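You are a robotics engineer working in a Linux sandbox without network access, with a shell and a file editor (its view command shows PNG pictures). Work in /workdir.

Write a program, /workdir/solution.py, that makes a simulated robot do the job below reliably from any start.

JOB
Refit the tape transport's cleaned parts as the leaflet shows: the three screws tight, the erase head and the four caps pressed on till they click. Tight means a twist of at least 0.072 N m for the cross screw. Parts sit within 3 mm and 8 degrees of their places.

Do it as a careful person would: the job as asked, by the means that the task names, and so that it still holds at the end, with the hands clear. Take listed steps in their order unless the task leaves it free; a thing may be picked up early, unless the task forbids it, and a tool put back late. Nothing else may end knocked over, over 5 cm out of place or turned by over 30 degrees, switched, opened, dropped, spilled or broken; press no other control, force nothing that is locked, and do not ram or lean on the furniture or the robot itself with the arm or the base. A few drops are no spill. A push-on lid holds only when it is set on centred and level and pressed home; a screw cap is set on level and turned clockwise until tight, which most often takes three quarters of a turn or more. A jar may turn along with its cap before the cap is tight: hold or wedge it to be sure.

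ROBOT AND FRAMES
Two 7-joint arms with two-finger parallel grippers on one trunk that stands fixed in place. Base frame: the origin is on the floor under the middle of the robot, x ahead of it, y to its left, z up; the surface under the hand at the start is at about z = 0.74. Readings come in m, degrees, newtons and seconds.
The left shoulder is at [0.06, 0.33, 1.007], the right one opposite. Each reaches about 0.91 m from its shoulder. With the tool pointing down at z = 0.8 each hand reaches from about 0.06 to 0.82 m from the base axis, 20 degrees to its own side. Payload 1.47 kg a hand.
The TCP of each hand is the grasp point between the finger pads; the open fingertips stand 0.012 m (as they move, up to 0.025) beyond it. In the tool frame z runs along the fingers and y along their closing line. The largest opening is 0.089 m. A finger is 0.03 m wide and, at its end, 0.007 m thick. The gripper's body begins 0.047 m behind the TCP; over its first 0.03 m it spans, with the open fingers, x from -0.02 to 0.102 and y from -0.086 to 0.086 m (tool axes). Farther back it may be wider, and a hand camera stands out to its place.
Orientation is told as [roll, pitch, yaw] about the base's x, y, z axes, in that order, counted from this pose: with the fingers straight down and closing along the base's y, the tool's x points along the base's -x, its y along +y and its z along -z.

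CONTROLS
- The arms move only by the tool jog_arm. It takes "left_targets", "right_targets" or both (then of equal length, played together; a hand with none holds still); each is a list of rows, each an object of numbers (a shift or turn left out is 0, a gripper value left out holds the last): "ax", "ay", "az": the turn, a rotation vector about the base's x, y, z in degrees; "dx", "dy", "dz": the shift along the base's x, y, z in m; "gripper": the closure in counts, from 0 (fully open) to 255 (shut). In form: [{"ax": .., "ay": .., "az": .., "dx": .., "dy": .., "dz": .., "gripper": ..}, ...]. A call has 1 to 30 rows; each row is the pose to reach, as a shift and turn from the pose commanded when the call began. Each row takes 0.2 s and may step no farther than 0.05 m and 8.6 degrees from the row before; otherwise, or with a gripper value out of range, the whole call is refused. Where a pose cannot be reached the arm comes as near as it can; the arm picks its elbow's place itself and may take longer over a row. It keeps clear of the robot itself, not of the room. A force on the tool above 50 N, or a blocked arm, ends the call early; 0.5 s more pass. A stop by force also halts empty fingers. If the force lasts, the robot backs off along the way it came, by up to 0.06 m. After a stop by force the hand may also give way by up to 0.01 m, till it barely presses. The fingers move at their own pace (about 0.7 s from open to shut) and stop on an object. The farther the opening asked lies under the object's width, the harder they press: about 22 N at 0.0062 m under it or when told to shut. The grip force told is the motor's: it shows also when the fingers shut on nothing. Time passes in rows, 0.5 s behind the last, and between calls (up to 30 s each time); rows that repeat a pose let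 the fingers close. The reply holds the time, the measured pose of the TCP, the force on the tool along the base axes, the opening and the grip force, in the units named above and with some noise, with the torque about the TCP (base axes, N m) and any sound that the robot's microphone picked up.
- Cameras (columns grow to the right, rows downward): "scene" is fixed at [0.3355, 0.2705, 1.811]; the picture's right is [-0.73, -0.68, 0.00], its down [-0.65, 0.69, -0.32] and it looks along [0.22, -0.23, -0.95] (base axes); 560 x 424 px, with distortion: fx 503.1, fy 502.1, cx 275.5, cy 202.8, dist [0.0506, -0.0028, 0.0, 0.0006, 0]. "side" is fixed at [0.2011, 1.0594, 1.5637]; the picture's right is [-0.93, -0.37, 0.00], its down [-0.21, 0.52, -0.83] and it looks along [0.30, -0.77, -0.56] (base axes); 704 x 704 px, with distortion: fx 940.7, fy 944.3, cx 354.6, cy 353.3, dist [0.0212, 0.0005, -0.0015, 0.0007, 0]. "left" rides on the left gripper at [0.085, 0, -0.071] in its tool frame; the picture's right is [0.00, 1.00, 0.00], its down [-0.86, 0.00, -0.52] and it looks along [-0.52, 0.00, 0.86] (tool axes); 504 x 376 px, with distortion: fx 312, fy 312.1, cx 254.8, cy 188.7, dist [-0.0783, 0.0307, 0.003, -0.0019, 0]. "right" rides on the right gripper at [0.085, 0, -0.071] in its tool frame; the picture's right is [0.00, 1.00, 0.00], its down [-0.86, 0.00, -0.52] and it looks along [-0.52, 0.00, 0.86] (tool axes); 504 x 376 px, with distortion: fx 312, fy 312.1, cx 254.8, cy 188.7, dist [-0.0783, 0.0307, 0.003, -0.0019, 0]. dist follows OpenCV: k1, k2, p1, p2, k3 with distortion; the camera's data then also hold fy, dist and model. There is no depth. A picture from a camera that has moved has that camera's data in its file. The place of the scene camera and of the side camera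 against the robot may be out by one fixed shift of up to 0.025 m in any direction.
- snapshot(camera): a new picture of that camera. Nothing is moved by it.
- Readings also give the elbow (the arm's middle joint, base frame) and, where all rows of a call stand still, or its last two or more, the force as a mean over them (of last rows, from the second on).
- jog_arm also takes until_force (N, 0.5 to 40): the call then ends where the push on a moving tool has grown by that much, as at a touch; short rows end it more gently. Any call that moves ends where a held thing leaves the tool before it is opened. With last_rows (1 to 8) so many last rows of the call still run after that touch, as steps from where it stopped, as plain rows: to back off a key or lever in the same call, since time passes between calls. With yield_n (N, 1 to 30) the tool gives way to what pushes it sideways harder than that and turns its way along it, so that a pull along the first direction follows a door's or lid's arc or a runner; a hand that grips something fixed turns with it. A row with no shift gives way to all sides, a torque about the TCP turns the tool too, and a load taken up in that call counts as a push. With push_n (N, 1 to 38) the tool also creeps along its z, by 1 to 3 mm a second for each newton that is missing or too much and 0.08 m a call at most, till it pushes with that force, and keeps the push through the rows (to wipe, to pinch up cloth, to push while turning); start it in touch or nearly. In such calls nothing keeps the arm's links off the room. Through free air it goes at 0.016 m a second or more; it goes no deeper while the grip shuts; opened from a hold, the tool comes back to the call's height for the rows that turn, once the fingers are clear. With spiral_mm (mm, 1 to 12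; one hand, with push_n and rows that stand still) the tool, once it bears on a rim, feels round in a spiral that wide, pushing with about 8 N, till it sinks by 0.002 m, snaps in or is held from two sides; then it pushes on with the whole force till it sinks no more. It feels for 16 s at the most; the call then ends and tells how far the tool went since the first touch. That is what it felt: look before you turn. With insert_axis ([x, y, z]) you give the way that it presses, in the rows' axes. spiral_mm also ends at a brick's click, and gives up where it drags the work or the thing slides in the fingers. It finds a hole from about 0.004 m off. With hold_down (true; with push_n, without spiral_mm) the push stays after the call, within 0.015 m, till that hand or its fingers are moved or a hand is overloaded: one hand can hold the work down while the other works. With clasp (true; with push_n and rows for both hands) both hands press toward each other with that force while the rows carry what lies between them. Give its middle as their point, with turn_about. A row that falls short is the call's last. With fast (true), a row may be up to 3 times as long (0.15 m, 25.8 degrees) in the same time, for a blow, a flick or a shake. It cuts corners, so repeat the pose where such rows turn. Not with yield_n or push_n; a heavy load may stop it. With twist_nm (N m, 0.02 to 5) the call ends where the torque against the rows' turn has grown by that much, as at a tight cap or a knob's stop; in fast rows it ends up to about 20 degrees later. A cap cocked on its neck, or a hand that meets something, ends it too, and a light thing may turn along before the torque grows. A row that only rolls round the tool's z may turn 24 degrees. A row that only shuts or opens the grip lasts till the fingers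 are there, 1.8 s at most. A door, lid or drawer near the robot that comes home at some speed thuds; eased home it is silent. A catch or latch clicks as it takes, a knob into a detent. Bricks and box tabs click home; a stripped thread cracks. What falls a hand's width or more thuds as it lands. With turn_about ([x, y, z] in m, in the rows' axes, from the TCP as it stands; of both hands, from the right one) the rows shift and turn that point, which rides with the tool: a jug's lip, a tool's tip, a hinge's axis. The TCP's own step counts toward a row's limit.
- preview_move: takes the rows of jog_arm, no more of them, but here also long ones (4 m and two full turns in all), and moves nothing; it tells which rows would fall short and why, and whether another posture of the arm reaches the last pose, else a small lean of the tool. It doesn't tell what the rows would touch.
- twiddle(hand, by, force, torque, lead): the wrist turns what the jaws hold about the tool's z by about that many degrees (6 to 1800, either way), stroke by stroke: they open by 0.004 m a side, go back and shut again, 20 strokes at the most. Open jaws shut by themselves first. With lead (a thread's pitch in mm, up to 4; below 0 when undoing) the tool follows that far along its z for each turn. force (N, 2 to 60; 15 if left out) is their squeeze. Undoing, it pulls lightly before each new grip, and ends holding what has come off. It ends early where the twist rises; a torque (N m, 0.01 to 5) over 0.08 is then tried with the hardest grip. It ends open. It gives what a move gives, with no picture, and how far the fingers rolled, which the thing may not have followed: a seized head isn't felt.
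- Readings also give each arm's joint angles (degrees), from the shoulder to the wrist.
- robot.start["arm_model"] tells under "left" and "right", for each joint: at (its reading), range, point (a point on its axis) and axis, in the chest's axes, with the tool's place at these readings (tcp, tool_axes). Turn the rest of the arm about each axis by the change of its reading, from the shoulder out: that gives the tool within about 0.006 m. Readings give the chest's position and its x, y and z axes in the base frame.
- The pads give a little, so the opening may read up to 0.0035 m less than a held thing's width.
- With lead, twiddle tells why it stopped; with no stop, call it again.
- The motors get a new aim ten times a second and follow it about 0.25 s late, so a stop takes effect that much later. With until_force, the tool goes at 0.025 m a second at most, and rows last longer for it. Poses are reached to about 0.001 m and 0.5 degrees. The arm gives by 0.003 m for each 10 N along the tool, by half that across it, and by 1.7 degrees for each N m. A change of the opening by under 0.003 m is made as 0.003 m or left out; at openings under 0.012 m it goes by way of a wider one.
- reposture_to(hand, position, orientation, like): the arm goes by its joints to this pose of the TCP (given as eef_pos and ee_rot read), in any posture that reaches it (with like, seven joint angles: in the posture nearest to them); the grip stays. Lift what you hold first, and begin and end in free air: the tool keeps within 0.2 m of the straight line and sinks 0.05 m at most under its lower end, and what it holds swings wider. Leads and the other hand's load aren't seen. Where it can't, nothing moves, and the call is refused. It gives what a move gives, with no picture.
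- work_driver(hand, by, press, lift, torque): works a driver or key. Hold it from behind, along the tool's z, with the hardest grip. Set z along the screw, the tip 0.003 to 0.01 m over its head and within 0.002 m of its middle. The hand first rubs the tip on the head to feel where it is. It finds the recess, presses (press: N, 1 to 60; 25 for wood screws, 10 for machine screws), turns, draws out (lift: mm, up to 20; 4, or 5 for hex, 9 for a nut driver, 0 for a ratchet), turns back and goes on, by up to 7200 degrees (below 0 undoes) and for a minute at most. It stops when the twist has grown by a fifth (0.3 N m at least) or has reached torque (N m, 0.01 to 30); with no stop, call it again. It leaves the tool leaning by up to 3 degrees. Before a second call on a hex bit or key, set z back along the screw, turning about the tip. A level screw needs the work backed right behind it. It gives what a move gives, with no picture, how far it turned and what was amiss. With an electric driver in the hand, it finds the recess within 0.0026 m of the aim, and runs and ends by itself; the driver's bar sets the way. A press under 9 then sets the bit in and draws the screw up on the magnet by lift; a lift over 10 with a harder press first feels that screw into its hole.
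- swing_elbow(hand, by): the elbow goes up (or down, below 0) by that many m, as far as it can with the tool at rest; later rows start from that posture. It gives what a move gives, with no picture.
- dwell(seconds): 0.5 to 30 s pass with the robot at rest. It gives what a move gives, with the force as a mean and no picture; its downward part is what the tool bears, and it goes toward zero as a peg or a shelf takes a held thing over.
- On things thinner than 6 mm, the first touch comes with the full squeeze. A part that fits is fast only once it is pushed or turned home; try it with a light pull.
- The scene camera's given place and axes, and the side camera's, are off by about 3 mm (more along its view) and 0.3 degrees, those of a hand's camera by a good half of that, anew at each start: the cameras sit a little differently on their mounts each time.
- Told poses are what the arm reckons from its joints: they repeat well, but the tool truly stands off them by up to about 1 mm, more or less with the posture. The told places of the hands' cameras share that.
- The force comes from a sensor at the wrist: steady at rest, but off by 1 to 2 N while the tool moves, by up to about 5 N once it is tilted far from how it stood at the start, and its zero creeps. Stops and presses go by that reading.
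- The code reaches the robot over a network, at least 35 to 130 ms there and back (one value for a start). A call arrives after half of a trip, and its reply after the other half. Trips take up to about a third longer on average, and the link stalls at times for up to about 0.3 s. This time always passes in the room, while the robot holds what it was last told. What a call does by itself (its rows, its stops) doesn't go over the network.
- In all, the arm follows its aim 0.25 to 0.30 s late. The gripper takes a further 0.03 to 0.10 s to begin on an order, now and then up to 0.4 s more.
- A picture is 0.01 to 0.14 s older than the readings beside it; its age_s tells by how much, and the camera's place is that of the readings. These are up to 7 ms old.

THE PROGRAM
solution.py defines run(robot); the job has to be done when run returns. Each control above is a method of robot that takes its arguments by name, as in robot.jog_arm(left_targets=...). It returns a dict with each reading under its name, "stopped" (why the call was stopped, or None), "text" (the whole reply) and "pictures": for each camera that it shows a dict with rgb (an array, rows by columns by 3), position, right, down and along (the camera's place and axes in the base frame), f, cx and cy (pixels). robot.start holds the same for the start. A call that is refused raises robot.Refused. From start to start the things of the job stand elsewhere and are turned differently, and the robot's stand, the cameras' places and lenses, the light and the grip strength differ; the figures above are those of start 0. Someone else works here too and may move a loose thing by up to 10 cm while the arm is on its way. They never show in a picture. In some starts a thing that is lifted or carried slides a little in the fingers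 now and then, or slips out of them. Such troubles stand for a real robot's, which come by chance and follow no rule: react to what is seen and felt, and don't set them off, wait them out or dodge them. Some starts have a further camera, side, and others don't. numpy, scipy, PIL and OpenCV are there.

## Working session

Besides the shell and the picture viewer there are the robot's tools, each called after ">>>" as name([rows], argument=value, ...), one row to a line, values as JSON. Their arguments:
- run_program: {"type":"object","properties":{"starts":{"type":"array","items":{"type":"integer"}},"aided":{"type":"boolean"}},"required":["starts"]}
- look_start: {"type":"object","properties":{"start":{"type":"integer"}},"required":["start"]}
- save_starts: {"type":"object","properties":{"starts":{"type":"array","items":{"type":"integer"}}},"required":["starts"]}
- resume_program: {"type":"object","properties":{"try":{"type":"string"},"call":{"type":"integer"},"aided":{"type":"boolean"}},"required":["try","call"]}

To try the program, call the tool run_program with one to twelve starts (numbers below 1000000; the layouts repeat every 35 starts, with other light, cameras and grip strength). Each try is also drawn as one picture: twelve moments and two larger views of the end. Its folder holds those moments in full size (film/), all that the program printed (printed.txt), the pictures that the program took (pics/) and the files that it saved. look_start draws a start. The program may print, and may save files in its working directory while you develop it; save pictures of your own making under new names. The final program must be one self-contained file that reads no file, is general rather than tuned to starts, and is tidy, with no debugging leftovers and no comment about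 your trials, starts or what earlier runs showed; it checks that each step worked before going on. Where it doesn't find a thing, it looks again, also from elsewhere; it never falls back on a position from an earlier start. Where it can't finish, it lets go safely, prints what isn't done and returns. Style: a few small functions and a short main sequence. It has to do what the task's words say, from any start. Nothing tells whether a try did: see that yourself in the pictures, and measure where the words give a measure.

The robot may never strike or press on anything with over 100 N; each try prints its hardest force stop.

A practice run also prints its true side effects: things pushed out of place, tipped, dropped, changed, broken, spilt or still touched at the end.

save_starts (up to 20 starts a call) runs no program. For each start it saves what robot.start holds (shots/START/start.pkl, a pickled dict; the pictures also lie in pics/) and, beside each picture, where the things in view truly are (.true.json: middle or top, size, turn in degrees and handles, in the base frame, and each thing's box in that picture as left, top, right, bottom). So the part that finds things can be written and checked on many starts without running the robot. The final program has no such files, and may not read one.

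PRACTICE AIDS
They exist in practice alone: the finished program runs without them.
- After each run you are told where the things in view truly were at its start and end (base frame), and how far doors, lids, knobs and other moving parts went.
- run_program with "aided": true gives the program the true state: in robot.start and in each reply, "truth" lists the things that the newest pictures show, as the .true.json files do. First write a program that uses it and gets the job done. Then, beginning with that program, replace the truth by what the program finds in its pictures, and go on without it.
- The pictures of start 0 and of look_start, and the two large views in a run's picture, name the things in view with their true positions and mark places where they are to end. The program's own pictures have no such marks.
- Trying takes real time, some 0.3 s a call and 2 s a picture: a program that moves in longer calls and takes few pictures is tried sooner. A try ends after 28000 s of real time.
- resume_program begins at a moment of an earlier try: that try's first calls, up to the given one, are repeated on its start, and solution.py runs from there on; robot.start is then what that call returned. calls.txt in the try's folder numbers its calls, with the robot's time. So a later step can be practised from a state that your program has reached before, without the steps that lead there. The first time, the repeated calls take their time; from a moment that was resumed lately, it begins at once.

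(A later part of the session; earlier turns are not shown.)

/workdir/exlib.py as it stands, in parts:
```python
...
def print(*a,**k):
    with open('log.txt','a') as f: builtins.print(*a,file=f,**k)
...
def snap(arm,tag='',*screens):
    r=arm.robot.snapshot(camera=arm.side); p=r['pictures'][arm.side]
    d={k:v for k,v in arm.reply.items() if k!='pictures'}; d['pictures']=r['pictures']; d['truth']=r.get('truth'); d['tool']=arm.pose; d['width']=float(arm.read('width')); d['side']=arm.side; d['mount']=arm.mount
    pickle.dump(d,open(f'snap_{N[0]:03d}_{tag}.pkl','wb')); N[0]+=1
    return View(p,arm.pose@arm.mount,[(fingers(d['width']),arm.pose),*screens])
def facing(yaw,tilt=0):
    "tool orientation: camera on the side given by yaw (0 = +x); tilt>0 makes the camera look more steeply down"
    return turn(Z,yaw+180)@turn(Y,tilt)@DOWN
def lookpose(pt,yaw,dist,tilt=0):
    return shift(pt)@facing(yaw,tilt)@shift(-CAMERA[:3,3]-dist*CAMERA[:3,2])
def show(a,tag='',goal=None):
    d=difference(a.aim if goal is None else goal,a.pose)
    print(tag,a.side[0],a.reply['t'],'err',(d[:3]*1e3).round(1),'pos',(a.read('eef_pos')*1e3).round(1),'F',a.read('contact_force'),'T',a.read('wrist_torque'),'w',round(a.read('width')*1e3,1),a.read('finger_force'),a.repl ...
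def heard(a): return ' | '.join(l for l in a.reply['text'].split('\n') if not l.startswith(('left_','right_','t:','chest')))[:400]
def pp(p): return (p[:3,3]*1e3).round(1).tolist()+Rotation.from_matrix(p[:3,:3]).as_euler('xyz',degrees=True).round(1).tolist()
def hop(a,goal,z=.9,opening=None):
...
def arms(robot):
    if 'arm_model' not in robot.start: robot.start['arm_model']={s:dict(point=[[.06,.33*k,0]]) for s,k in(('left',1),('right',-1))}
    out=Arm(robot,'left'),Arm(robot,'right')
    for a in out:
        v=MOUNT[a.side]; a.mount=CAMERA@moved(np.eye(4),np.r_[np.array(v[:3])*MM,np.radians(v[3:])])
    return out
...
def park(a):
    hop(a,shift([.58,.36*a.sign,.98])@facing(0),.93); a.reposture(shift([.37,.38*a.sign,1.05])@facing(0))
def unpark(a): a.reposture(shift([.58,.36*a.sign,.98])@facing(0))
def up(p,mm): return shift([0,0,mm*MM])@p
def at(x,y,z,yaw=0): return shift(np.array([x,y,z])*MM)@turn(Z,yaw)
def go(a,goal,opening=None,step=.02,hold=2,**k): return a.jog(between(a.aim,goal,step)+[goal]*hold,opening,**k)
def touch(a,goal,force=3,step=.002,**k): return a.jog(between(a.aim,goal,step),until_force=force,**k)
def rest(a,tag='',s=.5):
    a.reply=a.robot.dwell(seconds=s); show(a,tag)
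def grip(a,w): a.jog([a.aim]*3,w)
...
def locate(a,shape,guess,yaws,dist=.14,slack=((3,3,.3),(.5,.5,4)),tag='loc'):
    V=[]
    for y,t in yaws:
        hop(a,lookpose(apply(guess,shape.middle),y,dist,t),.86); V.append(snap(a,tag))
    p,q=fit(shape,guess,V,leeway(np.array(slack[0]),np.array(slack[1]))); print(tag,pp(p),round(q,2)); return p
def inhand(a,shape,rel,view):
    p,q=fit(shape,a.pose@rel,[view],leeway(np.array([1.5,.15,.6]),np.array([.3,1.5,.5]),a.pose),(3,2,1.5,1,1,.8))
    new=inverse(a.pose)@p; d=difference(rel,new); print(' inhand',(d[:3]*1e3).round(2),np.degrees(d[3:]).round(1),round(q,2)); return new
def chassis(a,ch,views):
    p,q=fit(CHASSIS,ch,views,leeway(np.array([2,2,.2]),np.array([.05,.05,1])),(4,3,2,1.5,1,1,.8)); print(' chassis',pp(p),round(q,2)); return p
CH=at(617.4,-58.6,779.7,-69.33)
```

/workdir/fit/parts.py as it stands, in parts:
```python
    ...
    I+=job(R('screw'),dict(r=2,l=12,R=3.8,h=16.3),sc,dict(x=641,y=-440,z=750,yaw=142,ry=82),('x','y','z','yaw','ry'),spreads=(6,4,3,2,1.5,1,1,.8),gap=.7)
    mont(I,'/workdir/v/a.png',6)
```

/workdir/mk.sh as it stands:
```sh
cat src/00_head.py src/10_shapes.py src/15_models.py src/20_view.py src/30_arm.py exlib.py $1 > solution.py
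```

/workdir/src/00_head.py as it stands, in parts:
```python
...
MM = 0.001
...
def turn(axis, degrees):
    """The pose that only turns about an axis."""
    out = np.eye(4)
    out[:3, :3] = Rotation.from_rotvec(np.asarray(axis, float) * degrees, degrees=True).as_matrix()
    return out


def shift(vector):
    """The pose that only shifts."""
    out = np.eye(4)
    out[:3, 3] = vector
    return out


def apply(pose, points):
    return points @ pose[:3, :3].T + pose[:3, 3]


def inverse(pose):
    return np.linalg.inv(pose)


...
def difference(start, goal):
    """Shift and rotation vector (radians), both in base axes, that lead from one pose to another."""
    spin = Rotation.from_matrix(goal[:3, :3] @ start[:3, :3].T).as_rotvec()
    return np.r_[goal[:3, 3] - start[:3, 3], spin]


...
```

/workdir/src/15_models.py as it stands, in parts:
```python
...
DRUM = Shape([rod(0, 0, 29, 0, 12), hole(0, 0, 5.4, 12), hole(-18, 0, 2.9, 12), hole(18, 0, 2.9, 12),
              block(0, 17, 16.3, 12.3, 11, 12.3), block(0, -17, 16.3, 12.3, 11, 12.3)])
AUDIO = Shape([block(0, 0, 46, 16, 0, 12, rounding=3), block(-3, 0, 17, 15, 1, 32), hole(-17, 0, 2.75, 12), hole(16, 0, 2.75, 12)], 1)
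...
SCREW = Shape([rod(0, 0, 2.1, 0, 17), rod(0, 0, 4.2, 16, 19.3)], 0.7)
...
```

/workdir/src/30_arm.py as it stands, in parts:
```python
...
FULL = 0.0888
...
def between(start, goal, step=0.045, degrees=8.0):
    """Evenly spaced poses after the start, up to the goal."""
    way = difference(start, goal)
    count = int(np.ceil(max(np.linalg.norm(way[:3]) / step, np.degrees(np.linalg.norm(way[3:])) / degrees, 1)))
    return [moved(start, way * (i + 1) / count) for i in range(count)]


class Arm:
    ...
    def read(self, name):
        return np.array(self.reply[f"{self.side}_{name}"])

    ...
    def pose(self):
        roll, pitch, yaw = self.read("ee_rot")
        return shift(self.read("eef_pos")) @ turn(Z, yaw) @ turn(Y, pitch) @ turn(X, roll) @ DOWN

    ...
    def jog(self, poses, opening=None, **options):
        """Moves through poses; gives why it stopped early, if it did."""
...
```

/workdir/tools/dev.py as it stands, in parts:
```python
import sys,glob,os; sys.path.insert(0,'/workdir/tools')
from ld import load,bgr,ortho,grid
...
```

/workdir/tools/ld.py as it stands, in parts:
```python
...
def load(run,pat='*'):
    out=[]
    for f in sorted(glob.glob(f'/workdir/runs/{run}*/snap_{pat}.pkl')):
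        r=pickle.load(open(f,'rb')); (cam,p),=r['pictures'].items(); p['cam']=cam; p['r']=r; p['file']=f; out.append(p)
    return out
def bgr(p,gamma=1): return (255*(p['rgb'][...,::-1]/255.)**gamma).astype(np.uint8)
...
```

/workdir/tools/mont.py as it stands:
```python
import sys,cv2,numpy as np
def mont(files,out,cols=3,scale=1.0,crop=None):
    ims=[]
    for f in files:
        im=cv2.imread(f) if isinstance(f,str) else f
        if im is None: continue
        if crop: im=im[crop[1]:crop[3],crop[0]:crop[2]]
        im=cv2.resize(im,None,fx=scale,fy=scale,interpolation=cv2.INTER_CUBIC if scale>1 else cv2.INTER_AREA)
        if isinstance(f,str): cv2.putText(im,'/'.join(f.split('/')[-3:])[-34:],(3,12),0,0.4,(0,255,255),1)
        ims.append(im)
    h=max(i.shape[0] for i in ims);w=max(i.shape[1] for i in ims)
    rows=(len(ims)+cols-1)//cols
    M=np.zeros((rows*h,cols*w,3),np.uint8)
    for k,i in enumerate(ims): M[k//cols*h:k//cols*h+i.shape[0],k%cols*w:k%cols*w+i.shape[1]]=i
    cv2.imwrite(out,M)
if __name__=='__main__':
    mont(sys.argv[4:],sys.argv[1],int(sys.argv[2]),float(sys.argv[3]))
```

>>> run_program(starts=[0])

```text
start 0: the program ran to its end; ended at 157 s after 82 calls; force stops 0; side effects: none; picture: runs/009_start0/film.png
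truly, at the start (base frame, m): tape transport chassis middle [0.617, -0.059, 0.781], turned -69.0 degrees; thrust washer middle [0.613, 0.13, 0.756], turned -90.0 degrees; supply reel table middle [0.703, 0.13, 0.759], turned -90.0 degrees; thrust washer middle [0.613, 0.19, 0.756], turned -90.0 degrees; take-up reel table middle [0.735, 0.245, 0.759], turned -172.0 degrees; idler wheel middle [0.605, 0.317, 0.754], turned -103.0 degrees; pinch roller middle [0.555, 0.257, 0.758], turned -121.0 degrees; guide roller middle [0.496, 0.17, 0.759], turned 86.0 degrees; guide roller middle [0.533, 0.14, 0.759], turned -141.0 degrees; guide roller middle [0.49, 0.273, 0.759], turned 42.0 degrees; head drum middle [0.596, 0.424, 0.746], turned 125.0 degrees; audio head middle [0.784, -0.156, 0.756], turned -55.0 degrees; retaining cap middle [0.684, -0.458, 0.753], turned 41.0 degrees; retaining cap middle [0.752, -0.434, 0.753], turned -28.0 degrees; retaining cap middle [0.645, -0.337, 0.753], turned 158.0 degrees; retaining cap middle [0.603, -0.504, 0.745], turned -23.0 degrees
truly, at the end (base frame, m): tape transport chassis middle [0.617, -0.059, 0.781], turned -69.0 degrees; thrust washer middle [0.613, 0.13, 0.756], turned -90.0 degrees; supply reel table middle [0.703, 0.13, 0.759], turned -90.0 degrees; thrust washer middle [0.613, 0.19, 0.756], turned -90.0 degrees; take-up reel table middle [0.735, 0.245, 0.759], turned -172.0 degrees; idler wheel middle [0.605, 0.317, 0.754], turned -103.0 degrees; pinch roller middle [0.555, 0.257, 0.758], turned -121.0 degrees; guide roller middle [0.496, 0.17, 0.759], turned 86.0 degrees; guide roller middle [0.533, 0.14, 0.759], turned -141.0 degrees; guide roller middle [0.49, 0.273, 0.759], turned 42.0 degrees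; head drum middle [0.649, -0.025, 0.802], turned -69.0 degrees; audio head middle [0.689, -0.083, 0.802], turned -69.0 degrees; retaining cap middle [0.684, -0.458, 0.753], turned 41.0 degrees; retaining cap middle [0.752, -0.434, 0.753], turned -28.0 degrees; retaining cap middle [0.645, -0.337, 0.753], turned 158.0 degrees; retaining cap middle [0.603, -0.504, 0.745], turned -23.0 degrees
```

```bash
cd /workdir && cat runs/009_start0/log.txt; cat > tools/sh.py <<'E'
import sys; sys.path.insert(0,'/workdir/tools')
from dev import *
# sh.py run pattern[,pattern] cols scale [x0 y0 x1 y1]
P=[p for pat in sys.argv[2].split(',') for p in load(sys.argv[1],pat)]; s=float(sys.argv[4]); b=list(map(int,sys.argv[5:9])) or [0,0,504,376]
I=[]
for p in P:
    im=cv2.resize(bgr(p,.7)[b[1]:b[3],b[0]:b[2]],None,fx=s,fy=s,interpolation=cv2.INTER_CUBIC if s>1 else cv2.INTER_AREA); cv2.putText(im,os.path.basename(p['file'])[5:-4],(3,12),0,.45,(0,255,255),1); I.append(im)
mont(I,'/workdir/v/a.png',int(sys.argv[3]))
E
python tools/sh.py 009 '*leaf,*hover' 2 1.6
```

```text
mat before l 19.0 err [ 0.  -0.1 -0.2] pos [560.  369.9 778.8] F [ 0.   0.  -0.1] T [0. 0. 0.] w 0.0 18.1  
mat l 22.6 err [0. 0. 0.] pos [560.1 369.8 772.1] F [0.  0.  0.2] T [0.   0.01 0.  ] w 0.0 17.8  
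 tip z 747.8413601349979
table before l 27.7 err [0.1 0.1 0.1] pos [520.1 460.1 771.1] F [0.1 0.  0. ] T [-0.01  0.01  0.  ] w 0.0 17.9  
table l 31.3 err [0. 0. 0.] pos [520.4 460.1 764.3] F [-0.1  0.   0.2] T [ 0.01 -0.01  0.  ] w 0.0 17.7  
 tip z 740.0413601349978
plate before l 37.7 err [-0.5  0.5 -0.1] pos [562.9  28.4 810.6] F [ 0.1 -0.1  0.1] T [0.02 0.01 0.  ] w 0.0 17.5  
plate l 41.2 err [ 0.1 -0.1  0. ] pos [563.4  28.  803.9] F [0.  0.1 0. ] T [-0.02  0.    0.  ] w 0.0 15.9  
 tip z 779.6413601349979
NO REACH [646.0, -58.6, 897.1, 180.0, 0.0, -0.0] (array([33.544 , 58.4852, -0.    , 39.5975,  0.    , 81.9173, 33.544 ]), np.float64(0.6420759470098827))
 chassis [616.8, -58.7, 779.1, 0.0, -0.0, -69.4] 0.58
 chassis [617.0, -58.8, 779.2, 0.0, 0.0, -69.3] 0.55
 chassis [616.9, -58.8, 779.2, -0.0, -0.1, -69.4] 0.59
 chassis [616.9, -58.8, 779.1, 0.0, -0.0, -69.4] 0.57
loc [595.8, 424.0, 739.3, -0.2, -0.2, 125.2] 0.65
drum down l 69.6 err [-0.4 -0.6 -0.5] pos [595.4 423.3 762.1] F [0.2 0.  0.1] T [-0.01  0.03  0.01] w 78.0 0.0  left joints allow a turn about the tool's z of: [240.0, -190.0]
grip l 71.2 err [-0.5 -0.6 -0.5] pos [595.3 423.3 762.1] F [0.  0.1 0.2] T [-0.02  0.    0.  ] w 57.5 21.9  left joints allow a turn about the tool's z of: [240.0, -190.0]
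 inhand [ 0.01 -0.11 -0.12] [-0.   0.4 -0.2] 0.52
hover l 81.6 err [-0.6 -0.   0.1] pos [648.3 -25.2 840.4] F [ 0.2  0.  -0.6] T [ 0.    0.01 -0.01] w 57.5 22.0  
 inhand [-0.09  0.01  0.05] [-0.1 -0.6  0. ] 0.67
 chassis [617.1, -58.8, 779.5, 0.0, -0.0, -69.5] 0.54
aligned l 83.0 err [-0.6  0.5 -0.1] pos [648.8 -24.7 838.6] F [ 0.1  0.  -0.8] T [-0.02  0.01  0.  ] w 57.5 21.8  left joints allow a turn about the tool's z of: [60.0, -310.0]
placed l 87.4 err [0. 0. 0.] pos [649.7 -25.3 818.4] F [0.3 0.1 0.2] T [-0.04  0.02  0.  ] w 57.5 21.9  
 off goal [ 0.3 -0.1 -0.3]
 result [-0.3, -0.0, -0.8, 0.2, 0.0, 0.0] 0.71
 chassis [617.0, -59.0, 779.3, 0.0, -0.0, -69.3] 0.55
loc [784.1, -156.3, 739.7, 0.2, 0.3, -54.9] 0.55
audio down r 133.2 err [-0.1 -0.  -0.1] pos [ 777.4 -147.1  783.2] F [-0.6  0.1 -0.7] T [-0.03 -0.1   0.03] w 34.7 0.2  right joints allow a turn about the tool's z of: [100.0, -260.0]
grip r 134.6 err [-0.1 -0.1 -0.2] pos [ 777.4 -147.2  783.1] F [-0.6  0.  -0.8] T [-0.04 -0.11  0.03] w 16.1 21.9  right joints allow a turn about the tool's z of: [100.0, -260.0]
 inhand [-0.62 -0.04  0.1 ] [ 0.  -0.5 -0.2] 0.52
hover r 141.6 err [-0.1 -0.3 -0.3] pos [683.9 -73.  842.6] F [-0.9  0.1 -1.2] T [-0.05 -0.15  0.04] w 16.1 22.2  
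 inhand [ 0.45  0.03 -0.25] [-0.   1.4 -0. ] 0.53
 chassis [616.7, -58.6, 779.1, 0.0, -0.0, -69.3] 0.52
aligned r 143.0 err [-0.1 -0.2  0.2] pos [684.  -73.3 840.9] F [-0.5 -0.1 -1.1] T [-0.01 -0.09  0.04] w 16.1 21.8  right joints allow a turn about the tool's z of: [70.0, -290.0]
placed r 146.2 err [ 0.3 -0.2  3.6] pos [684.4 -73.3 829.3] F [-1.9  0.2  3.2] T [-0.21 -0.08  0.02] w 16.1 22.2  
 off goal [ 0.3 -0.2  0.6]
 result [0.6, 0.4, 0.0, 0.6, -0.6, -0.2] 0.56
```

View /workdir/v/a.png

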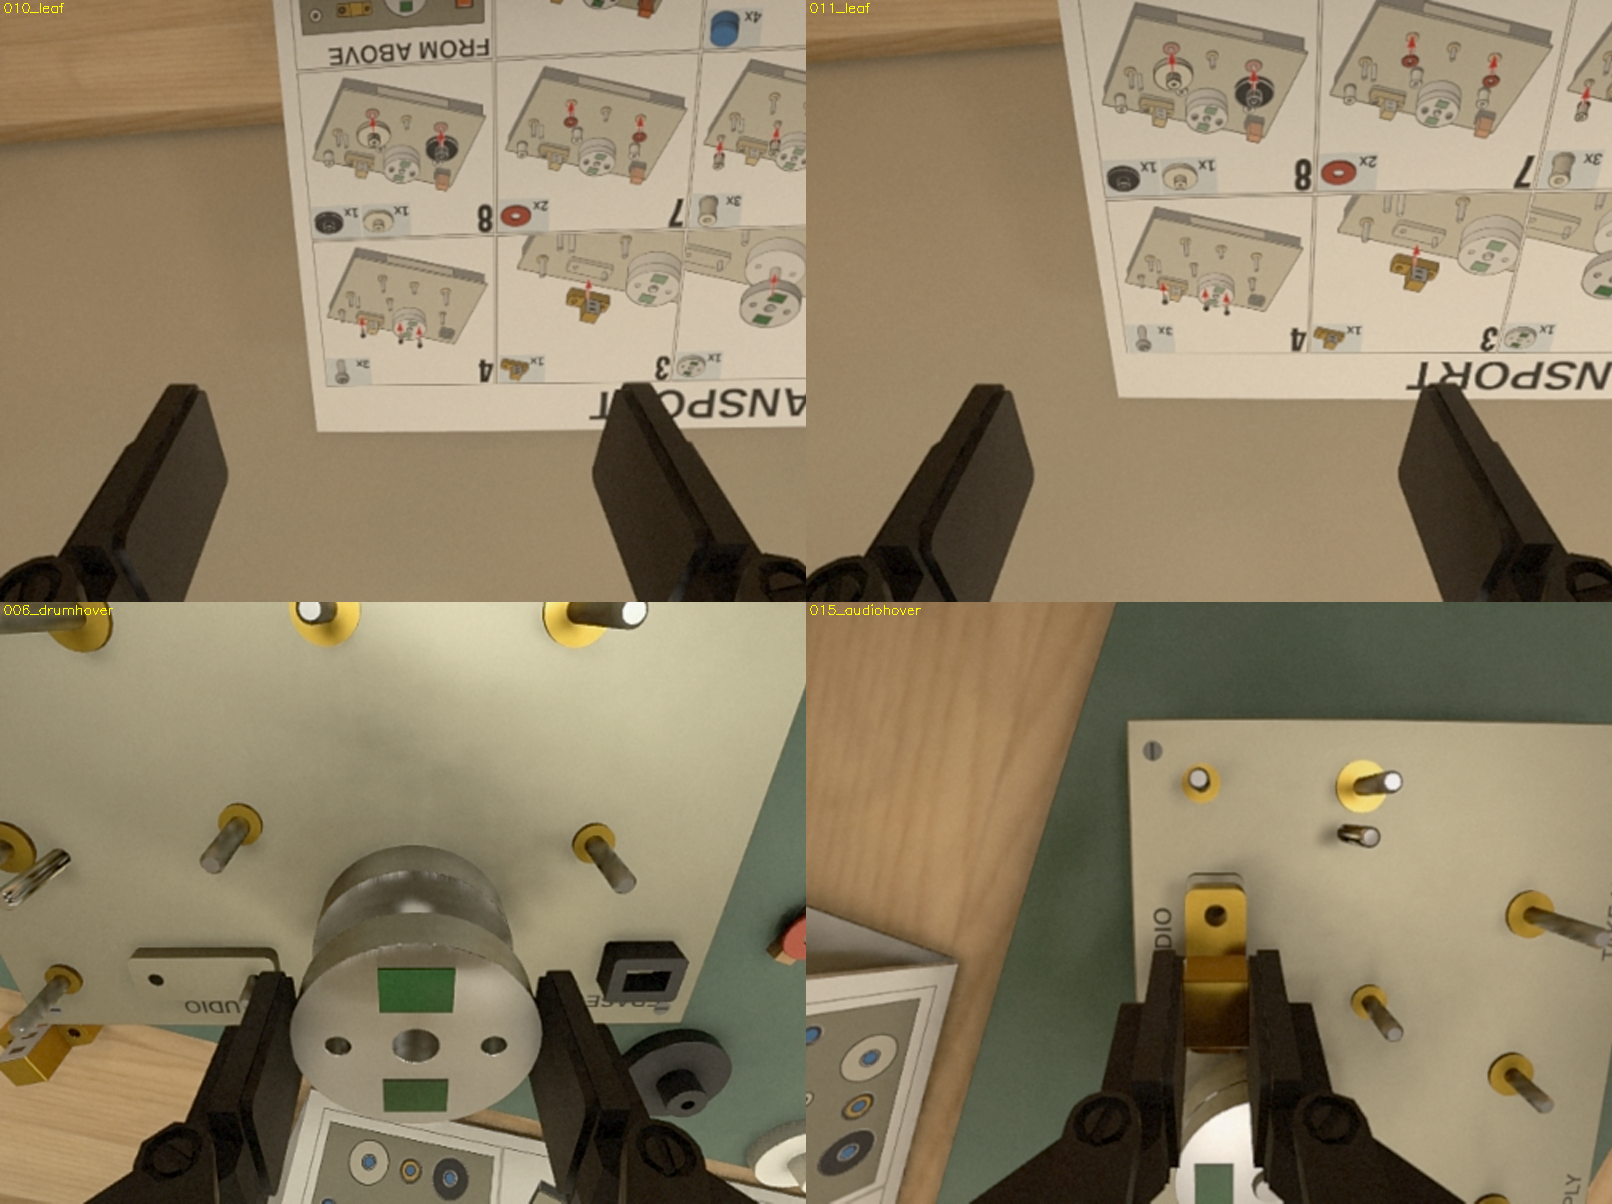

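```bash
cd /workdir
python - <<'E'
s=open('/workdir/exlib.py').read()
s=s.replace("""return ' | '.join(l for l in a.reply['text'].split('\\n') if not l.startswith(('left_','right_','t:','chest')))[:400]""","""return ' | '.join(l for l in a.reply['text'].split('\\n') if not l.startswith(('left_','right_','t:','chest','left joints','right joints')))[:500]""")
s=s.replace("def touch(a,goal,force=3,step=.002,**k): return a.jog(between(a.aim,goal,step),until_force=force,**k)","def touch(a,goal,force=3,step=.002,**k):\n    r=a.jog(between(a.aim,goal,step)+[goal],until_force=force,**k); show(a,'  touch'); return r")
s=s.replace("CH=at(617.4,-58.6,779.7,-69.33)","CH=at(616.9,-58.8,779.5,-69.35)\nON=[(DRUM,CH@at(-20,42,16)),(AUDIO,CH@at(48,58,6))]")
open('/workdir/exlib.py','w').write(s)
E
cat > ex4.py <<'E'
def lying(tip,yaw,slope=7): return shift(np.array(tip)*MM)@turn(Z,yaw)@turn(Y,90-slope)
def screwin(R,guess,holexyz,yaw,tilt=60):
    hy=np.degrees(np.arctan2(guess[1,2],guess[0,2]))
    sc=locate(R,SCREW,guess,[(90,0),(0,0),(-90,0)],.125,((1.5,1.5,.2),(1,1,5)),'screw')
    head=apply(sc,np.array([0,0,.0177])); hy=np.degrees(np.arctan2(sc[1,2],sc[0,2])); print('head',head*1e3,hy)
    head[2]=.7524
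    g=shift(head)@facing(hy+180,tilt)@shift([.012,0,-.0209])
    hop(R,up(g,20),.88,.016); snap(R,'sover'); touch(R,up(g,-2),2); print(' touch dz',(R.pose[2,3]-g[2,3])*1e3); snap(R,'sdown')
    go(R,g) if R.pose[2,3]<g[2,3]-.0012 else None
    grip(R,0); show(R,'grip'); rel=inverse(R.pose)@sc; snap(R,'sgrip')
    go(R,up(R.aim,40)); v=snap(R,'sheld'); rel=inhand(R,SCREW,rel,v)
    def goal(ch):
        want=shift(apply(ch,np.array(holexyz)*MM))@facing(yaw,0)
        ax=rel[:3,2]; t=Rotation.align_vectors([-Z],[ax])[0].as_matrix(); T=np.eye(4); T[:3,:3]=t
        return want@T@shift(-rel[:3,3])
    hop(R,up(goal(CH),3),.9); rest(R,'hover'); v=snap(R,'shover',*ON); rel=inhand(R,SCREW,rel,v); ch=chassis(R,CH,[v])
    g=goal(ch); go(R,up(g,1.5)); show(R,'aligned'); snap(R,'saligned'); touch(R,up(g,-8),2,.001); print(' depth',(g[2,3]-R.pose[2,3])*1e3); snap(R,'sin')
    grip(R,.016); snap(R,'sfree'); go(R,up(R.aim,30)); snap(R,'safter')
def run(robot):
    L,R=arms(robot); unpark(R); grip(R,FULL)
    screwin(R,lying((643.6,-441,750.1),137),(-38,42,28),110)
    p=apply(CH,np.array([-38,42,34])*MM)
    for y,t in ((110,-30),(170,-30),(30,10)): hop(R,lookpose(p,y,.13,t),.9,FULL); snap(R,'stands')
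E
sh mk.sh ex4.py
```

```text
(no output)
```

>>> resume_program(try="009_start0", call=82)

```text
start 0: the program ran to its end; ended at 211 s after 34 calls; force stops 0; side effects: none; picture: runs/010_start0/film.png
truly, at the start (base frame, m): tape transport chassis middle [0.617, -0.059, 0.781], turned -69.0 degrees; thrust washer middle [0.613, 0.13, 0.756], turned -90.0 degrees; supply reel table middle [0.703, 0.13, 0.759], turned -90.0 degrees; thrust washer middle [0.613, 0.19, 0.756], turned -90.0 degrees; take-up reel table middle [0.735, 0.245, 0.759], turned -172.0 degrees; idler wheel middle [0.605, 0.317, 0.754], turned -103.0 degrees; pinch roller middle [0.555, 0.257, 0.758], turned -121.0 degrees; guide roller middle [0.496, 0.17, 0.759], turned 86.0 degrees; guide roller middle [0.533, 0.14, 0.759], turned -141.0 degrees; guide roller middle [0.49, 0.273, 0.759], turned 42.0 degrees; head drum middle [0.596, 0.424, 0.746], turned 125.0 degrees; audio head middle [0.784, -0.156, 0.756], turned -55.0 degrees; retaining cap middle [0.684, -0.458, 0.753], turned 41.0 degrees; retaining cap middle [0.752, -0.434, 0.753], turned -28.0 degrees; retaining cap middle [0.645, -0.337, 0.753], turned 158.0 degrees; retaining cap middle [0.603, -0.504, 0.745], turned -23.0 degrees
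truly, at the end (base frame, m): tape transport chassis middle [0.617, -0.059, 0.781], turned -69.0 degrees; thrust washer middle [0.613, 0.13, 0.756], turned -90.0 degrees; supply reel table middle [0.703, 0.13, 0.759], turned -90.0 degrees; thrust washer middle [0.613, 0.19, 0.756], turned -90.0 degrees; take-up reel table middle [0.735, 0.245, 0.759], turned -172.0 degrees; idler wheel middle [0.605, 0.317, 0.754], turned -103.0 degrees; pinch roller middle [0.555, 0.257, 0.758], turned -121.0 degrees; guide roller middle [0.496, 0.17, 0.759], turned 86.0 degrees; guide roller middle [0.533, 0.14, 0.759], turned -141.0 degrees; guide roller middle [0.49, 0.273, 0.759], turned 42.0 degrees; head drum middle [0.649, -0.025, 0.802], turned -69.0 degrees; audio head middle [0.689, -0.083, 0.802], turned -69.0 degrees; retaining cap middle [0.684, -0.458, 0.753], turned 41.0 degrees; retaining cap middle [0.752, -0.434, 0.753], turned -28.0 degrees; retaining cap middle [0.645, -0.337, 0.753], turned 158.0 degrees; retaining cap middle [0.603, -0.504, 0.745], turned -23.0 degrees
```

```bash
cd /workdir && cat runs/010_start0/log.txt; python tools/sh.py 010 '*_s[a-z]*' 5 2.2 185 170 325 330
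```

```text
screw [644.6, -441.7, 750.0, 0.1, 83.0, 138.6] 0.32
head [ 631.4344 -430.0118  752.1926] 138.48685082149942
NO REACH [622.4, -422.0, 793.2, 180.0, -60.0, -41.5] (array([   0.2202,   26.8885,    0.    ,  125.8958, -120.98  ,   42.2505,  153.0836]), np.float64(0.4061621384544007))
  touch r 181.4 err [0. 0. 0.] pos [ 622.4 -422.6  773.8] F [-2.3  0.1 -1.4] T [-0.17 -0.38  0.19] w 15.6 0.2 stopped in row 13 (right hand): the force on the tool changed by as much as was asked; the commanded pose now lies on the row's line, as far along as the tool got stopped in row 13 (right hand): the force on the tool changed by as much as was asked; the commanded pose now lies on the row's line, as far along as the tool got
 touch dz 0.5576951545868125
grip r 183.0 err [0. 0. 0.] pos [ 622.4 -422.6  773.8] F [-2.5  0.3 -2. ] T [-0.18 -0.39  0.19] w 8.7 21.9  
 inhand [0.83 0.09 0.15] [ 0. -0. -0.] 0.37
hover r 193.1 err [ 0.4 -0.   0.2] pos [636.9   9.8 843.1] F [-1.1  0.4 -0.7] T [-0.08 -0.17  0.06] w 8.7 22.0  
 inhand [0.02 0.13 0.12] [ 0.  -0.3 -0. ] 0.45
 chassis [617.1, -58.8, 779.4, 0.0, 0.0, -69.3] 0.41
aligned r 194.6 err [-0.2  0.6  0.1] pos [636.4  10.2 841.7] F [-0.7  0.2 -1.1] T [-0.08 -0.1   0.03] w 8.7 21.7  
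  touch r 196.1 err [0. 0. 0.] pos [636.4  10.3 839.8] F [-0.9  0.5 -0.3] T [-0.11 -0.14  0.04] w 8.7 21.5 stopped in row 4 (right hand): the force on the tool changed by as much as was asked; the commanded pose now lies on the row's line, as far along as the tool got stopped in row 4 (right hand): the force on the tool changed by as much as was asked; the commanded pose now lies on the row's line, as far along as the tool got
 depth 0.25923743547739964
```

View /workdir/v/a.png

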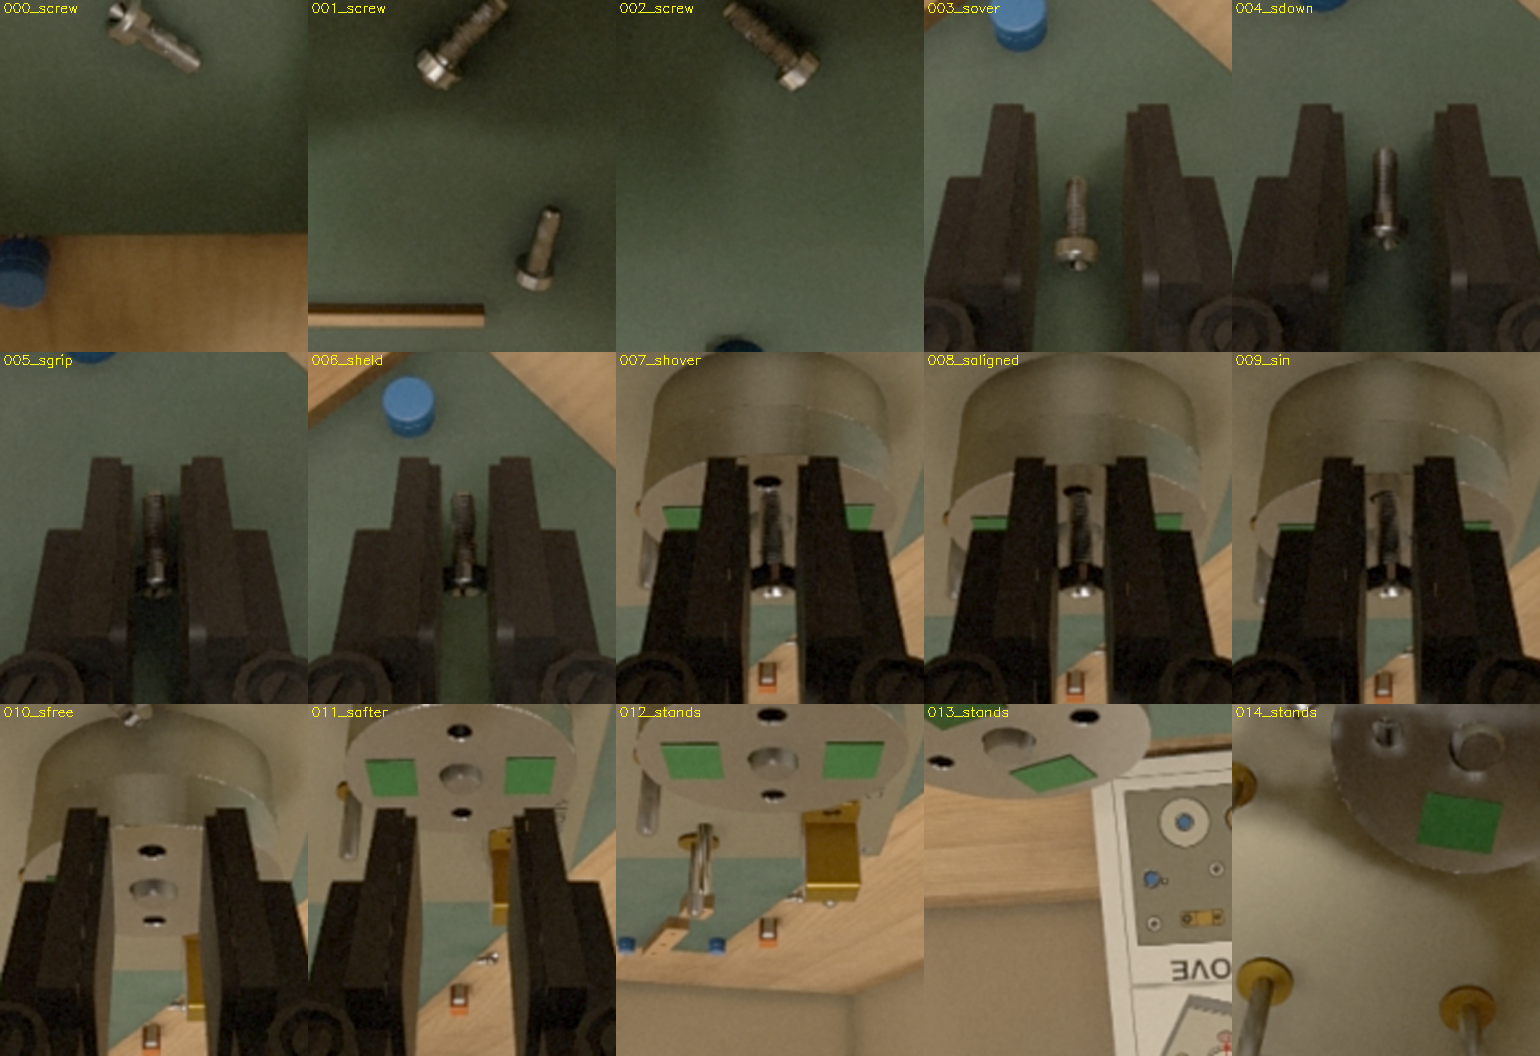

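```bash
cd /workdir && cat > ex5.py <<'E'
def e(a,g):
    d=difference(g,a.pose); return ' '.join('%5.1f'%v for v in np.r_[d[:3]*1e3,np.degrees(d[3:])])+'  t=%.1f'%a.reply['t']
def run(robot):
    L,R=arms(robot); unpark(R)
    g=at(636,10,870)@facing(110,-23); hop(R,g,.93); print('start',e(R,g))
    for i in range(3): R.jog([g]*2); print('hold',e(R,g))
    R.reply=robot.dwell(seconds=2); print('dwell',e(R,g))
    for i in range(1,9): R.jog([shift([0,i*.0003,0])@g]*2); print('y+%.1f'%(i*.3),e(R,g))
    for i in range(6): R.jog([up(g,5),g,g,g]); print('updown',e(R,g))
    for i in range(4): R.jog([up(g,5)]*2); a=e(R,up(g,5)); R.jog(between(R.aim,g,.001)+[g],until_force=3); print('slow',a,'|',e(R,g))
    for i in range(6): R.jog([shift([.01*(-1)**i,.01*(-1)**(i//2),0])@g,g,g,g]); print('side',e(R,g))
    for i in range(6): R.jog([shift([.003*(-1)**i,.003*(-1)**(i//2),0])@g]*2); R.jog(between(R.aim,g,.0005)+[g]*2); print('slowside',e(R,g))
    for i in range(10): R.jog([up(g,-i-1)]); print('step down',e(R,up(g,-i-1)))
    for i in range(4): R.jog([R.aim]*2,yield_n=5); print('yield',e(R,up(g,-10)))
E
sh mk.sh ex5.py
```

```text
(no output)
```

>>> resume_program(try="009_start0", call=82)

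```text
start 0: the program ran to its end; ended at 239 s after 60 calls; force stops 0; side effects: none; picture: runs/011_start0/film.png
truly, at the start (base frame, m): tape transport chassis middle [0.617, -0.059, 0.781], turned -69.0 degrees; thrust washer middle [0.613, 0.13, 0.756], turned -90.0 degrees; supply reel table middle [0.703, 0.13, 0.759], turned -90.0 degrees; thrust washer middle [0.613, 0.19, 0.756], turned -90.0 degrees; take-up reel table middle [0.735, 0.245, 0.759], turned -172.0 degrees; idler wheel middle [0.605, 0.317, 0.754], turned -103.0 degrees; pinch roller middle [0.555, 0.257, 0.758], turned -121.0 degrees; guide roller middle [0.496, 0.17, 0.759], turned 86.0 degrees; guide roller middle [0.533, 0.14, 0.759], turned -141.0 degrees; guide roller middle [0.49, 0.273, 0.759], turned 42.0 degrees; head drum middle [0.596, 0.424, 0.746], turned 125.0 degrees; audio head middle [0.784, -0.156, 0.756], turned -55.0 degrees; retaining cap middle [0.684, -0.458, 0.753], turned 41.0 degrees; retaining cap middle [0.752, -0.434, 0.753], turned -28.0 degrees; retaining cap middle [0.645, -0.337, 0.753], turned 158.0 degrees; retaining cap middle [0.603, -0.504, 0.745], turned -23.0 degrees
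truly, at the end (base frame, m): tape transport chassis middle [0.617, -0.059, 0.781], turned -69.0 degrees; thrust washer middle [0.613, 0.13, 0.756], turned -90.0 degrees; supply reel table middle [0.703, 0.13, 0.759], turned -90.0 degrees; thrust washer middle [0.613, 0.19, 0.756], turned -90.0 degrees; take-up reel table middle [0.735, 0.245, 0.759], turned -172.0 degrees; idler wheel middle [0.605, 0.317, 0.754], turned -103.0 degrees; pinch roller middle [0.555, 0.257, 0.758], turned -121.0 degrees; guide roller middle [0.496, 0.17, 0.759], turned 86.0 degrees; guide roller middle [0.533, 0.14, 0.759], turned -141.0 degrees; guide roller middle [0.49, 0.273, 0.759], turned 42.0 degrees; head drum middle [0.649, -0.025, 0.802], turned -69.0 degrees; audio head middle [0.689, -0.083, 0.802], turned -69.0 degrees; retaining cap middle [0.684, -0.458, 0.753], turned 41.0 degrees; retaining cap middle [0.752, -0.434, 0.753], turned -28.0 degrees; retaining cap middle [0.645, -0.337, 0.753], turned 158.0 degrees; retaining cap middle [0.603, -0.504, 0.745], turned -23.0 degrees
```

```bash
cd /workdir && cat runs/011_start0/log.txt
```

```text
start  -0.3  -0.5  -0.2  -0.2   0.1  -0.1  t=163.4
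hold  -0.3  -0.4   0.0  -0.1   0.2  -0.1  t=164.3
hold  -0.3  -0.4  -0.1  -0.1   0.2  -0.1  t=165.3
hold  -0.3  -0.4  -0.1  -0.1   0.2  -0.1  t=166.3
dwell  -0.3  -0.4  -0.1  -0.1   0.2  -0.1  t=168.8
y+0.3  -0.3  -0.4  -0.1  -0.1   0.2  -0.1  t=169.8
y+0.6  -0.3  -0.4  -0.1  -0.1   0.2  -0.1  t=170.8
y+0.9  -0.1   1.0  -0.1  -0.2   0.1  -0.1  t=171.7
y+1.2  -0.1   1.1   0.0  -0.1   0.2  -0.1  t=172.7
y+1.5  -0.1   1.0   0.0  -0.1   0.2  -0.1  t=173.6
y+1.8  -0.1   1.0   0.0  -0.1   0.2  -0.1  t=174.6
y+2.1  -0.1   1.0   0.0  -0.1   0.2  -0.1  t=175.6
y+2.4  -0.2   2.5   0.1  -0.0   0.1  -0.0  t=176.5
updown   0.1  -0.9   0.4  -0.0   0.1  -0.0  t=177.9
updown  -0.1   0.1  -0.3  -0.2   0.1  -0.1  t=179.3
updown  -0.1  -0.2   0.0  -0.0   0.1  -0.0  t=180.6
updown  -0.2  -0.3  -0.1  -0.0   0.1  -0.0  t=182.0
updown   0.2  -0.5  -0.2  -0.1   0.1  -0.0  t=183.4
updown   0.1  -0.4  -0.4  -0.2   0.1  -0.1  t=184.7
slow  -0.4  -0.5   0.3  -0.1   0.2  -0.1  t=185.7 |  -0.1  -0.4  -0.3  -0.2   0.1  -0.1  t=187.7
slow  -0.2  -0.6   0.0  -0.1   0.2  -0.1  t=188.6 |  -0.2  -0.4   0.0  -0.2   0.1  -0.1  t=190.6
slow   0.0  -0.1   0.1  -0.0   0.1  -0.0  t=191.6 |  -0.2   0.1   0.1  -0.2   0.1  -0.1  t=193.5
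slow  -0.4  -0.3  -0.3  -0.1   0.2  -0.1  t=194.5 |  -0.1  -0.3  -0.2  -0.2   0.1  -0.1  t=196.4
side   0.2  -0.1   0.2  -0.0   0.1  -0.0  t=197.8
side  -0.1  -0.6  -0.1  -0.1   0.2  -0.1  t=199.2
side  -0.2  -0.8  -0.5  -0.0   0.1  -0.0  t=200.5
side   0.4  -0.5  -0.4  -0.2   0.1  -0.1  t=201.9
side   0.1  -0.8  -0.6  -0.1   0.2  -0.1  t=203.3
side  -0.1  -0.2  -0.1  -0.2   0.1  -0.1  t=204.6
slowside   0.4  -0.1   0.3  -0.1   0.2  -0.1  t=208.4
slowside   0.7  -0.3  -0.1  -0.1   0.2  -0.1  t=212.1
slowside   0.2  -0.3  -0.2  -0.0   0.1  -0.0  t=215.8
slowside   0.0  -0.3  -0.1  -0.2   0.1  -0.1  t=219.6
slowside   0.2  -0.7  -0.2  -0.0   0.1  -0.0  t=223.3
slowside  -0.1   0.0  -0.4  -0.1   0.2  -0.1  t=227.0
step down  -0.3  -0.1  -0.3  -0.0   0.1  -0.0  t=227.8
step down  -0.1  -0.3  -0.5  -0.2   0.1  -0.1  t=228.6
step down  -0.2  -0.3   0.5  -0.1   0.2  -0.1  t=229.3
step down  -0.2  -0.3  -0.5  -0.2   0.1  -0.1  t=230.1
step down  -0.2  -0.2   0.6  -0.1   0.2  -0.1  t=230.9
step down  -0.2  -0.4   0.4  -0.2   0.1  -0.1  t=231.6
step down  -0.2  -0.3   0.0  -0.2   0.1  -0.1  t=232.4
step down   0.0  -0.4   0.2  -0.2   0.1  -0.1  t=233.2
step down  -0.2  -0.4  -0.3  -0.2   0.1  -0.1  t=233.9
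step down  -0.2  -0.5  -0.3  -0.2   0.1  -0.1  t=234.7
yield  -0.2  -0.5  -0.2  -0.1   0.2  -0.1  t=235.7
yield  -0.2  -0.5  -0.2  -0.1   0.2  -0.1  t=236.6
yield  -0.2  -0.5  -0.2  -0.2   0.1  -0.1  t=237.6
yield  -0.2  -0.5  -0.2  -0.1   0.2  -0.1  t=238.6
```

```bash
cd /workdir && cat > ex5.py <<'E'
def err(a,g): return difference(g,a.pose)[:3]*1e3
def run(robot):
    L,R=arms(robot); unpark(R); rng=np.random.default_rng(0)
    for name,step,kw in (('plain1.5',1.5,{}),('plain3',3,{}),('until1.5',1.5,dict(until_force=3)),('until3',3,dict(until_force=3))):
        out=[]
        for i in range(8):
            g=at(640+rng.normal()*30,-60+rng.normal()*40,900)@facing(rng.uniform(-60,110),rng.uniform(-25,10)); hop(R,g,.9); row=[err(R,g)]
            for k in (1,2):
                t=up(g,-step*k); cmd=shift(R.aim[:3,3]-R.pose[:3,3])@t; R.jog([cmd]*2,**kw); row.append(err(R,t))
            t=up(t,-4); R.jog(between(R.aim,up(R.aim,-4),.001)+[up(R.aim,-4)],until_force=3); row.append(err(R,t))
            out.append(np.concatenate(row))
        print(name); print(np.round(out,1)); print('rms',np.sqrt(np.mean(np.square(out),0)).round(2))
E
sh mk.sh ex5.py
```

```text
(no output)
```

>>> resume_program(try="009_start0", call=82)

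```text
start 0: the program crashed; ended at 244 s after 51 calls; force stops 0; side effects: none; picture: runs/012_start0/film.png
truly, at the start (base frame, m): tape transport chassis middle [0.617, -0.059, 0.781], turned -69.0 degrees; thrust washer middle [0.613, 0.13, 0.756], turned -90.0 degrees; supply reel table middle [0.703, 0.13, 0.759], turned -90.0 degrees; thrust washer middle [0.613, 0.19, 0.756], turned -90.0 degrees; take-up reel table middle [0.735, 0.245, 0.759], turned -172.0 degrees; idler wheel middle [0.605, 0.317, 0.754], turned -103.0 degrees; pinch roller middle [0.555, 0.257, 0.758], turned -121.0 degrees; guide roller middle [0.496, 0.17, 0.759], turned 86.0 degrees; guide roller middle [0.533, 0.14, 0.759], turned -141.0 degrees; guide roller middle [0.49, 0.273, 0.759], turned 42.0 degrees; head drum middle [0.596, 0.424, 0.746], turned 125.0 degrees; audio head middle [0.784, -0.156, 0.756], turned -55.0 degrees; retaining cap middle [0.684, -0.458, 0.753], turned 41.0 degrees; retaining cap middle [0.752, -0.434, 0.753], turned -28.0 degrees; retaining cap middle [0.645, -0.337, 0.753], turned 158.0 degrees; retaining cap middle [0.603, -0.504, 0.745], turned -23.0 degrees
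truly, at the end (base frame, m): tape transport chassis middle [0.617, -0.059, 0.781], turned -69.0 degrees; thrust washer middle [0.613, 0.13, 0.756], turned -90.0 degrees; supply reel table middle [0.703, 0.13, 0.759], turned -90.0 degrees; thrust washer middle [0.613, 0.19, 0.756], turned -90.0 degrees; take-up reel table middle [0.735, 0.245, 0.759], turned -172.0 degrees; idler wheel middle [0.605, 0.317, 0.754], turned -103.0 degrees; pinch roller middle [0.555, 0.257, 0.758], turned -121.0 degrees; guide roller middle [0.496, 0.17, 0.759], turned 86.0 degrees; guide roller middle [0.533, 0.14, 0.759], turned -141.0 degrees; guide roller middle [0.49, 0.273, 0.759], turned 42.0 degrees; head drum middle [0.649, -0.025, 0.802], turned -69.0 degrees; audio head middle [0.689, -0.083, 0.802], turned -69.0 degrees; retaining cap middle [0.684, -0.458, 0.753], turned 41.0 degrees; retaining cap middle [0.752, -0.434, 0.753], turned -28.0 degrees; retaining cap middle [0.645, -0.337, 0.753], turned 158.0 degrees; retaining cap middle [0.603, -0.504, 0.745], turned -23.0 degrees
Traceback (most recent call last):
  File "solution.py", line 473, in run
    t=up(g,-step*k); cmd=shift(R.aim[:3,3]-R.pose[:3,3])@t; R.jog([cmd]*2,**kw); row.append(err(R,t))
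                                                            ~~~~~^^^^^^^^^^^^^^
  File "solution.py", line 374, in jog
    self.reply = self.robot.jog_arm(**{f"{self.side}_targets": rows}, **options)
                 ~~~~~~~~~~~~~~~~~~^^^^^^^^^^^^^^^^^^^^^^^^^^^^^^^^^^^^^^^^^^^^^
Refused: row 1 steps farther than a row can; nothing moved
```

```bash
cd /workdir && cat runs/012_start0/log.txt
```

```text
plain1.5
[[-0.7 -0.4 -0.2  0.8 -0.3  0.4  0.2  0.6  0.1 -0.1  0.4 -0.1]
 [-0.2 -0.9  0.2 -0.   0.5 -0.7  0.9 -0.3  0.   0.7 -0.1  0.5]
 [ 0.1 -0.8  0.2  0.   1.  -0.3 -0.1 -0.7  0.6 -0.1 -0.5  0.1]
 [-0.4 -0.3 -0.3  0.4  0.4  0.1 -0.4 -0.2  0.3 -0.1 -0.1  0.4]
 [-0.1 -0.  -0.3 -0.3  0.1 -0.  -0.1 -0.   0.4  0.6 -0.6  0.6]
 [-0.1 -0.3  0.5 -0.2 -0.2 -0.5  0.1  0.1 -0.1  0.3  0.   0.3]
 [ 0.1 -0.3  0.  -0.2 -0.4 -0.6 -0.3  0.   1.1  0.1  0.   0. ]
 [-0.1 -0.5  0.4  0.  -0.2 -0.6  0.1 -0.3 -0.1  0.  -0.1  0.1]]
rms [0.31 0.51 0.3  0.35 0.47 0.46 0.38 0.36 0.48 0.35 0.32 0.33]
NO REACH [635.2, -38.4, 900.0, 180.0, 14.1, 29.3] (array([ 27.1138,  66.3971,   0.    ,  22.9069,  -0.555 , 104.827 ,  -2.272 ]), np.float64(0.6493482947646025))
NO REACH [694.0, -7.4, 900.0, 180.0, 16.6, 73.8] (array([ 31.0731,  67.9045,   0.    ,  22.9069, -11.4187, 101.3338, -43.7901]), np.float64(0.702399868666074))
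HOP STOP it fell short r 244.1 err [0. 0. 0.] pos [671.2 -38.3 899.4] F [-0.2  0.6 -0.9] T [-0.11 -0.01  0.03] w 27.1 0.0  right hand out of reach, approached as far as the arm can: row 10 (row 10: the arm is stretched; short by 0.006 m and 6.0 degrees)
```

```bash
cd /workdir
python - <<'E'
s=open('/workdir/exlib.py').read()
s=s.replace("a.reply['stopped'] or '',heard(a))","heard(a))").replace("[:500]",".replace('the force on the tool changed by as much as was asked; the commanded pose now lies on the row\\'s line, as far along as the tool got','FORCE')[:600]")
s+='''
def align(a,g,tol=.35):
    for i in range(6):
        a.jog([up(g,3),g,g]); e=difference(g,a.pose)[:2]*1e3
        if np.linalg.norm(e)<tol: break
    print('  align',i,e.round(1))
'''
open('/workdir/exlib.py','w').write(s)
s=open('/workdir/ex4.py').read()
a=s.index("    hop(R,up(goal(CH),3)"); b=s.index("    grip(R,.016); snap(R,'sfree')")
s=s[:a]+'''    hop(R,up(goal(CH),3),.9)
    for k in range(5):
        v=snap(R,'shover',*ON); rel=inhand(R,SCREW,rel,v); ch=chassis(R,CH,[v])
        g=goal(ch); align(R,up(g,1.5)); touch(R,up(g,-8),2,.001); d=(g[2,3]-R.pose[2,3])*1e3; print(' depth',d); snap(R,'sin')
        if d>2.5: break
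        go(R,up(g,3))
'''+s[b:]
s=s[:s.index('def run')]
open('/workdir/exscrew.py','w').write(s)
open('/workdir/ex4.py','w').write(s+'''def run(robot):
    L,R=arms(robot); unpark(R); grip(R,FULL)
    screwin(R,lying((643.6,-441,750.1),137),(-38,42,28),110); grip(R,FULL)
    screwin(R,lying((640.2,-468,750.1),164.5),(64,58,18),-150)
    for h,views in (([-38,42,34],((110,-30),(170,-30),(30,10))),([64,58,24],((-70,-20),(-130,-30)))):
        for y,t in views: hop(R,lookpose(apply(CH,np.array(h)*MM),y,.13,t),.9,FULL); snap(R,'stands')
    park(R)
''')
E
sed -i 's/(64,58,18),-150/(64,58,18),-110/' ex4.py; sh mk.sh ex4.py
```

```text
(no output)
```

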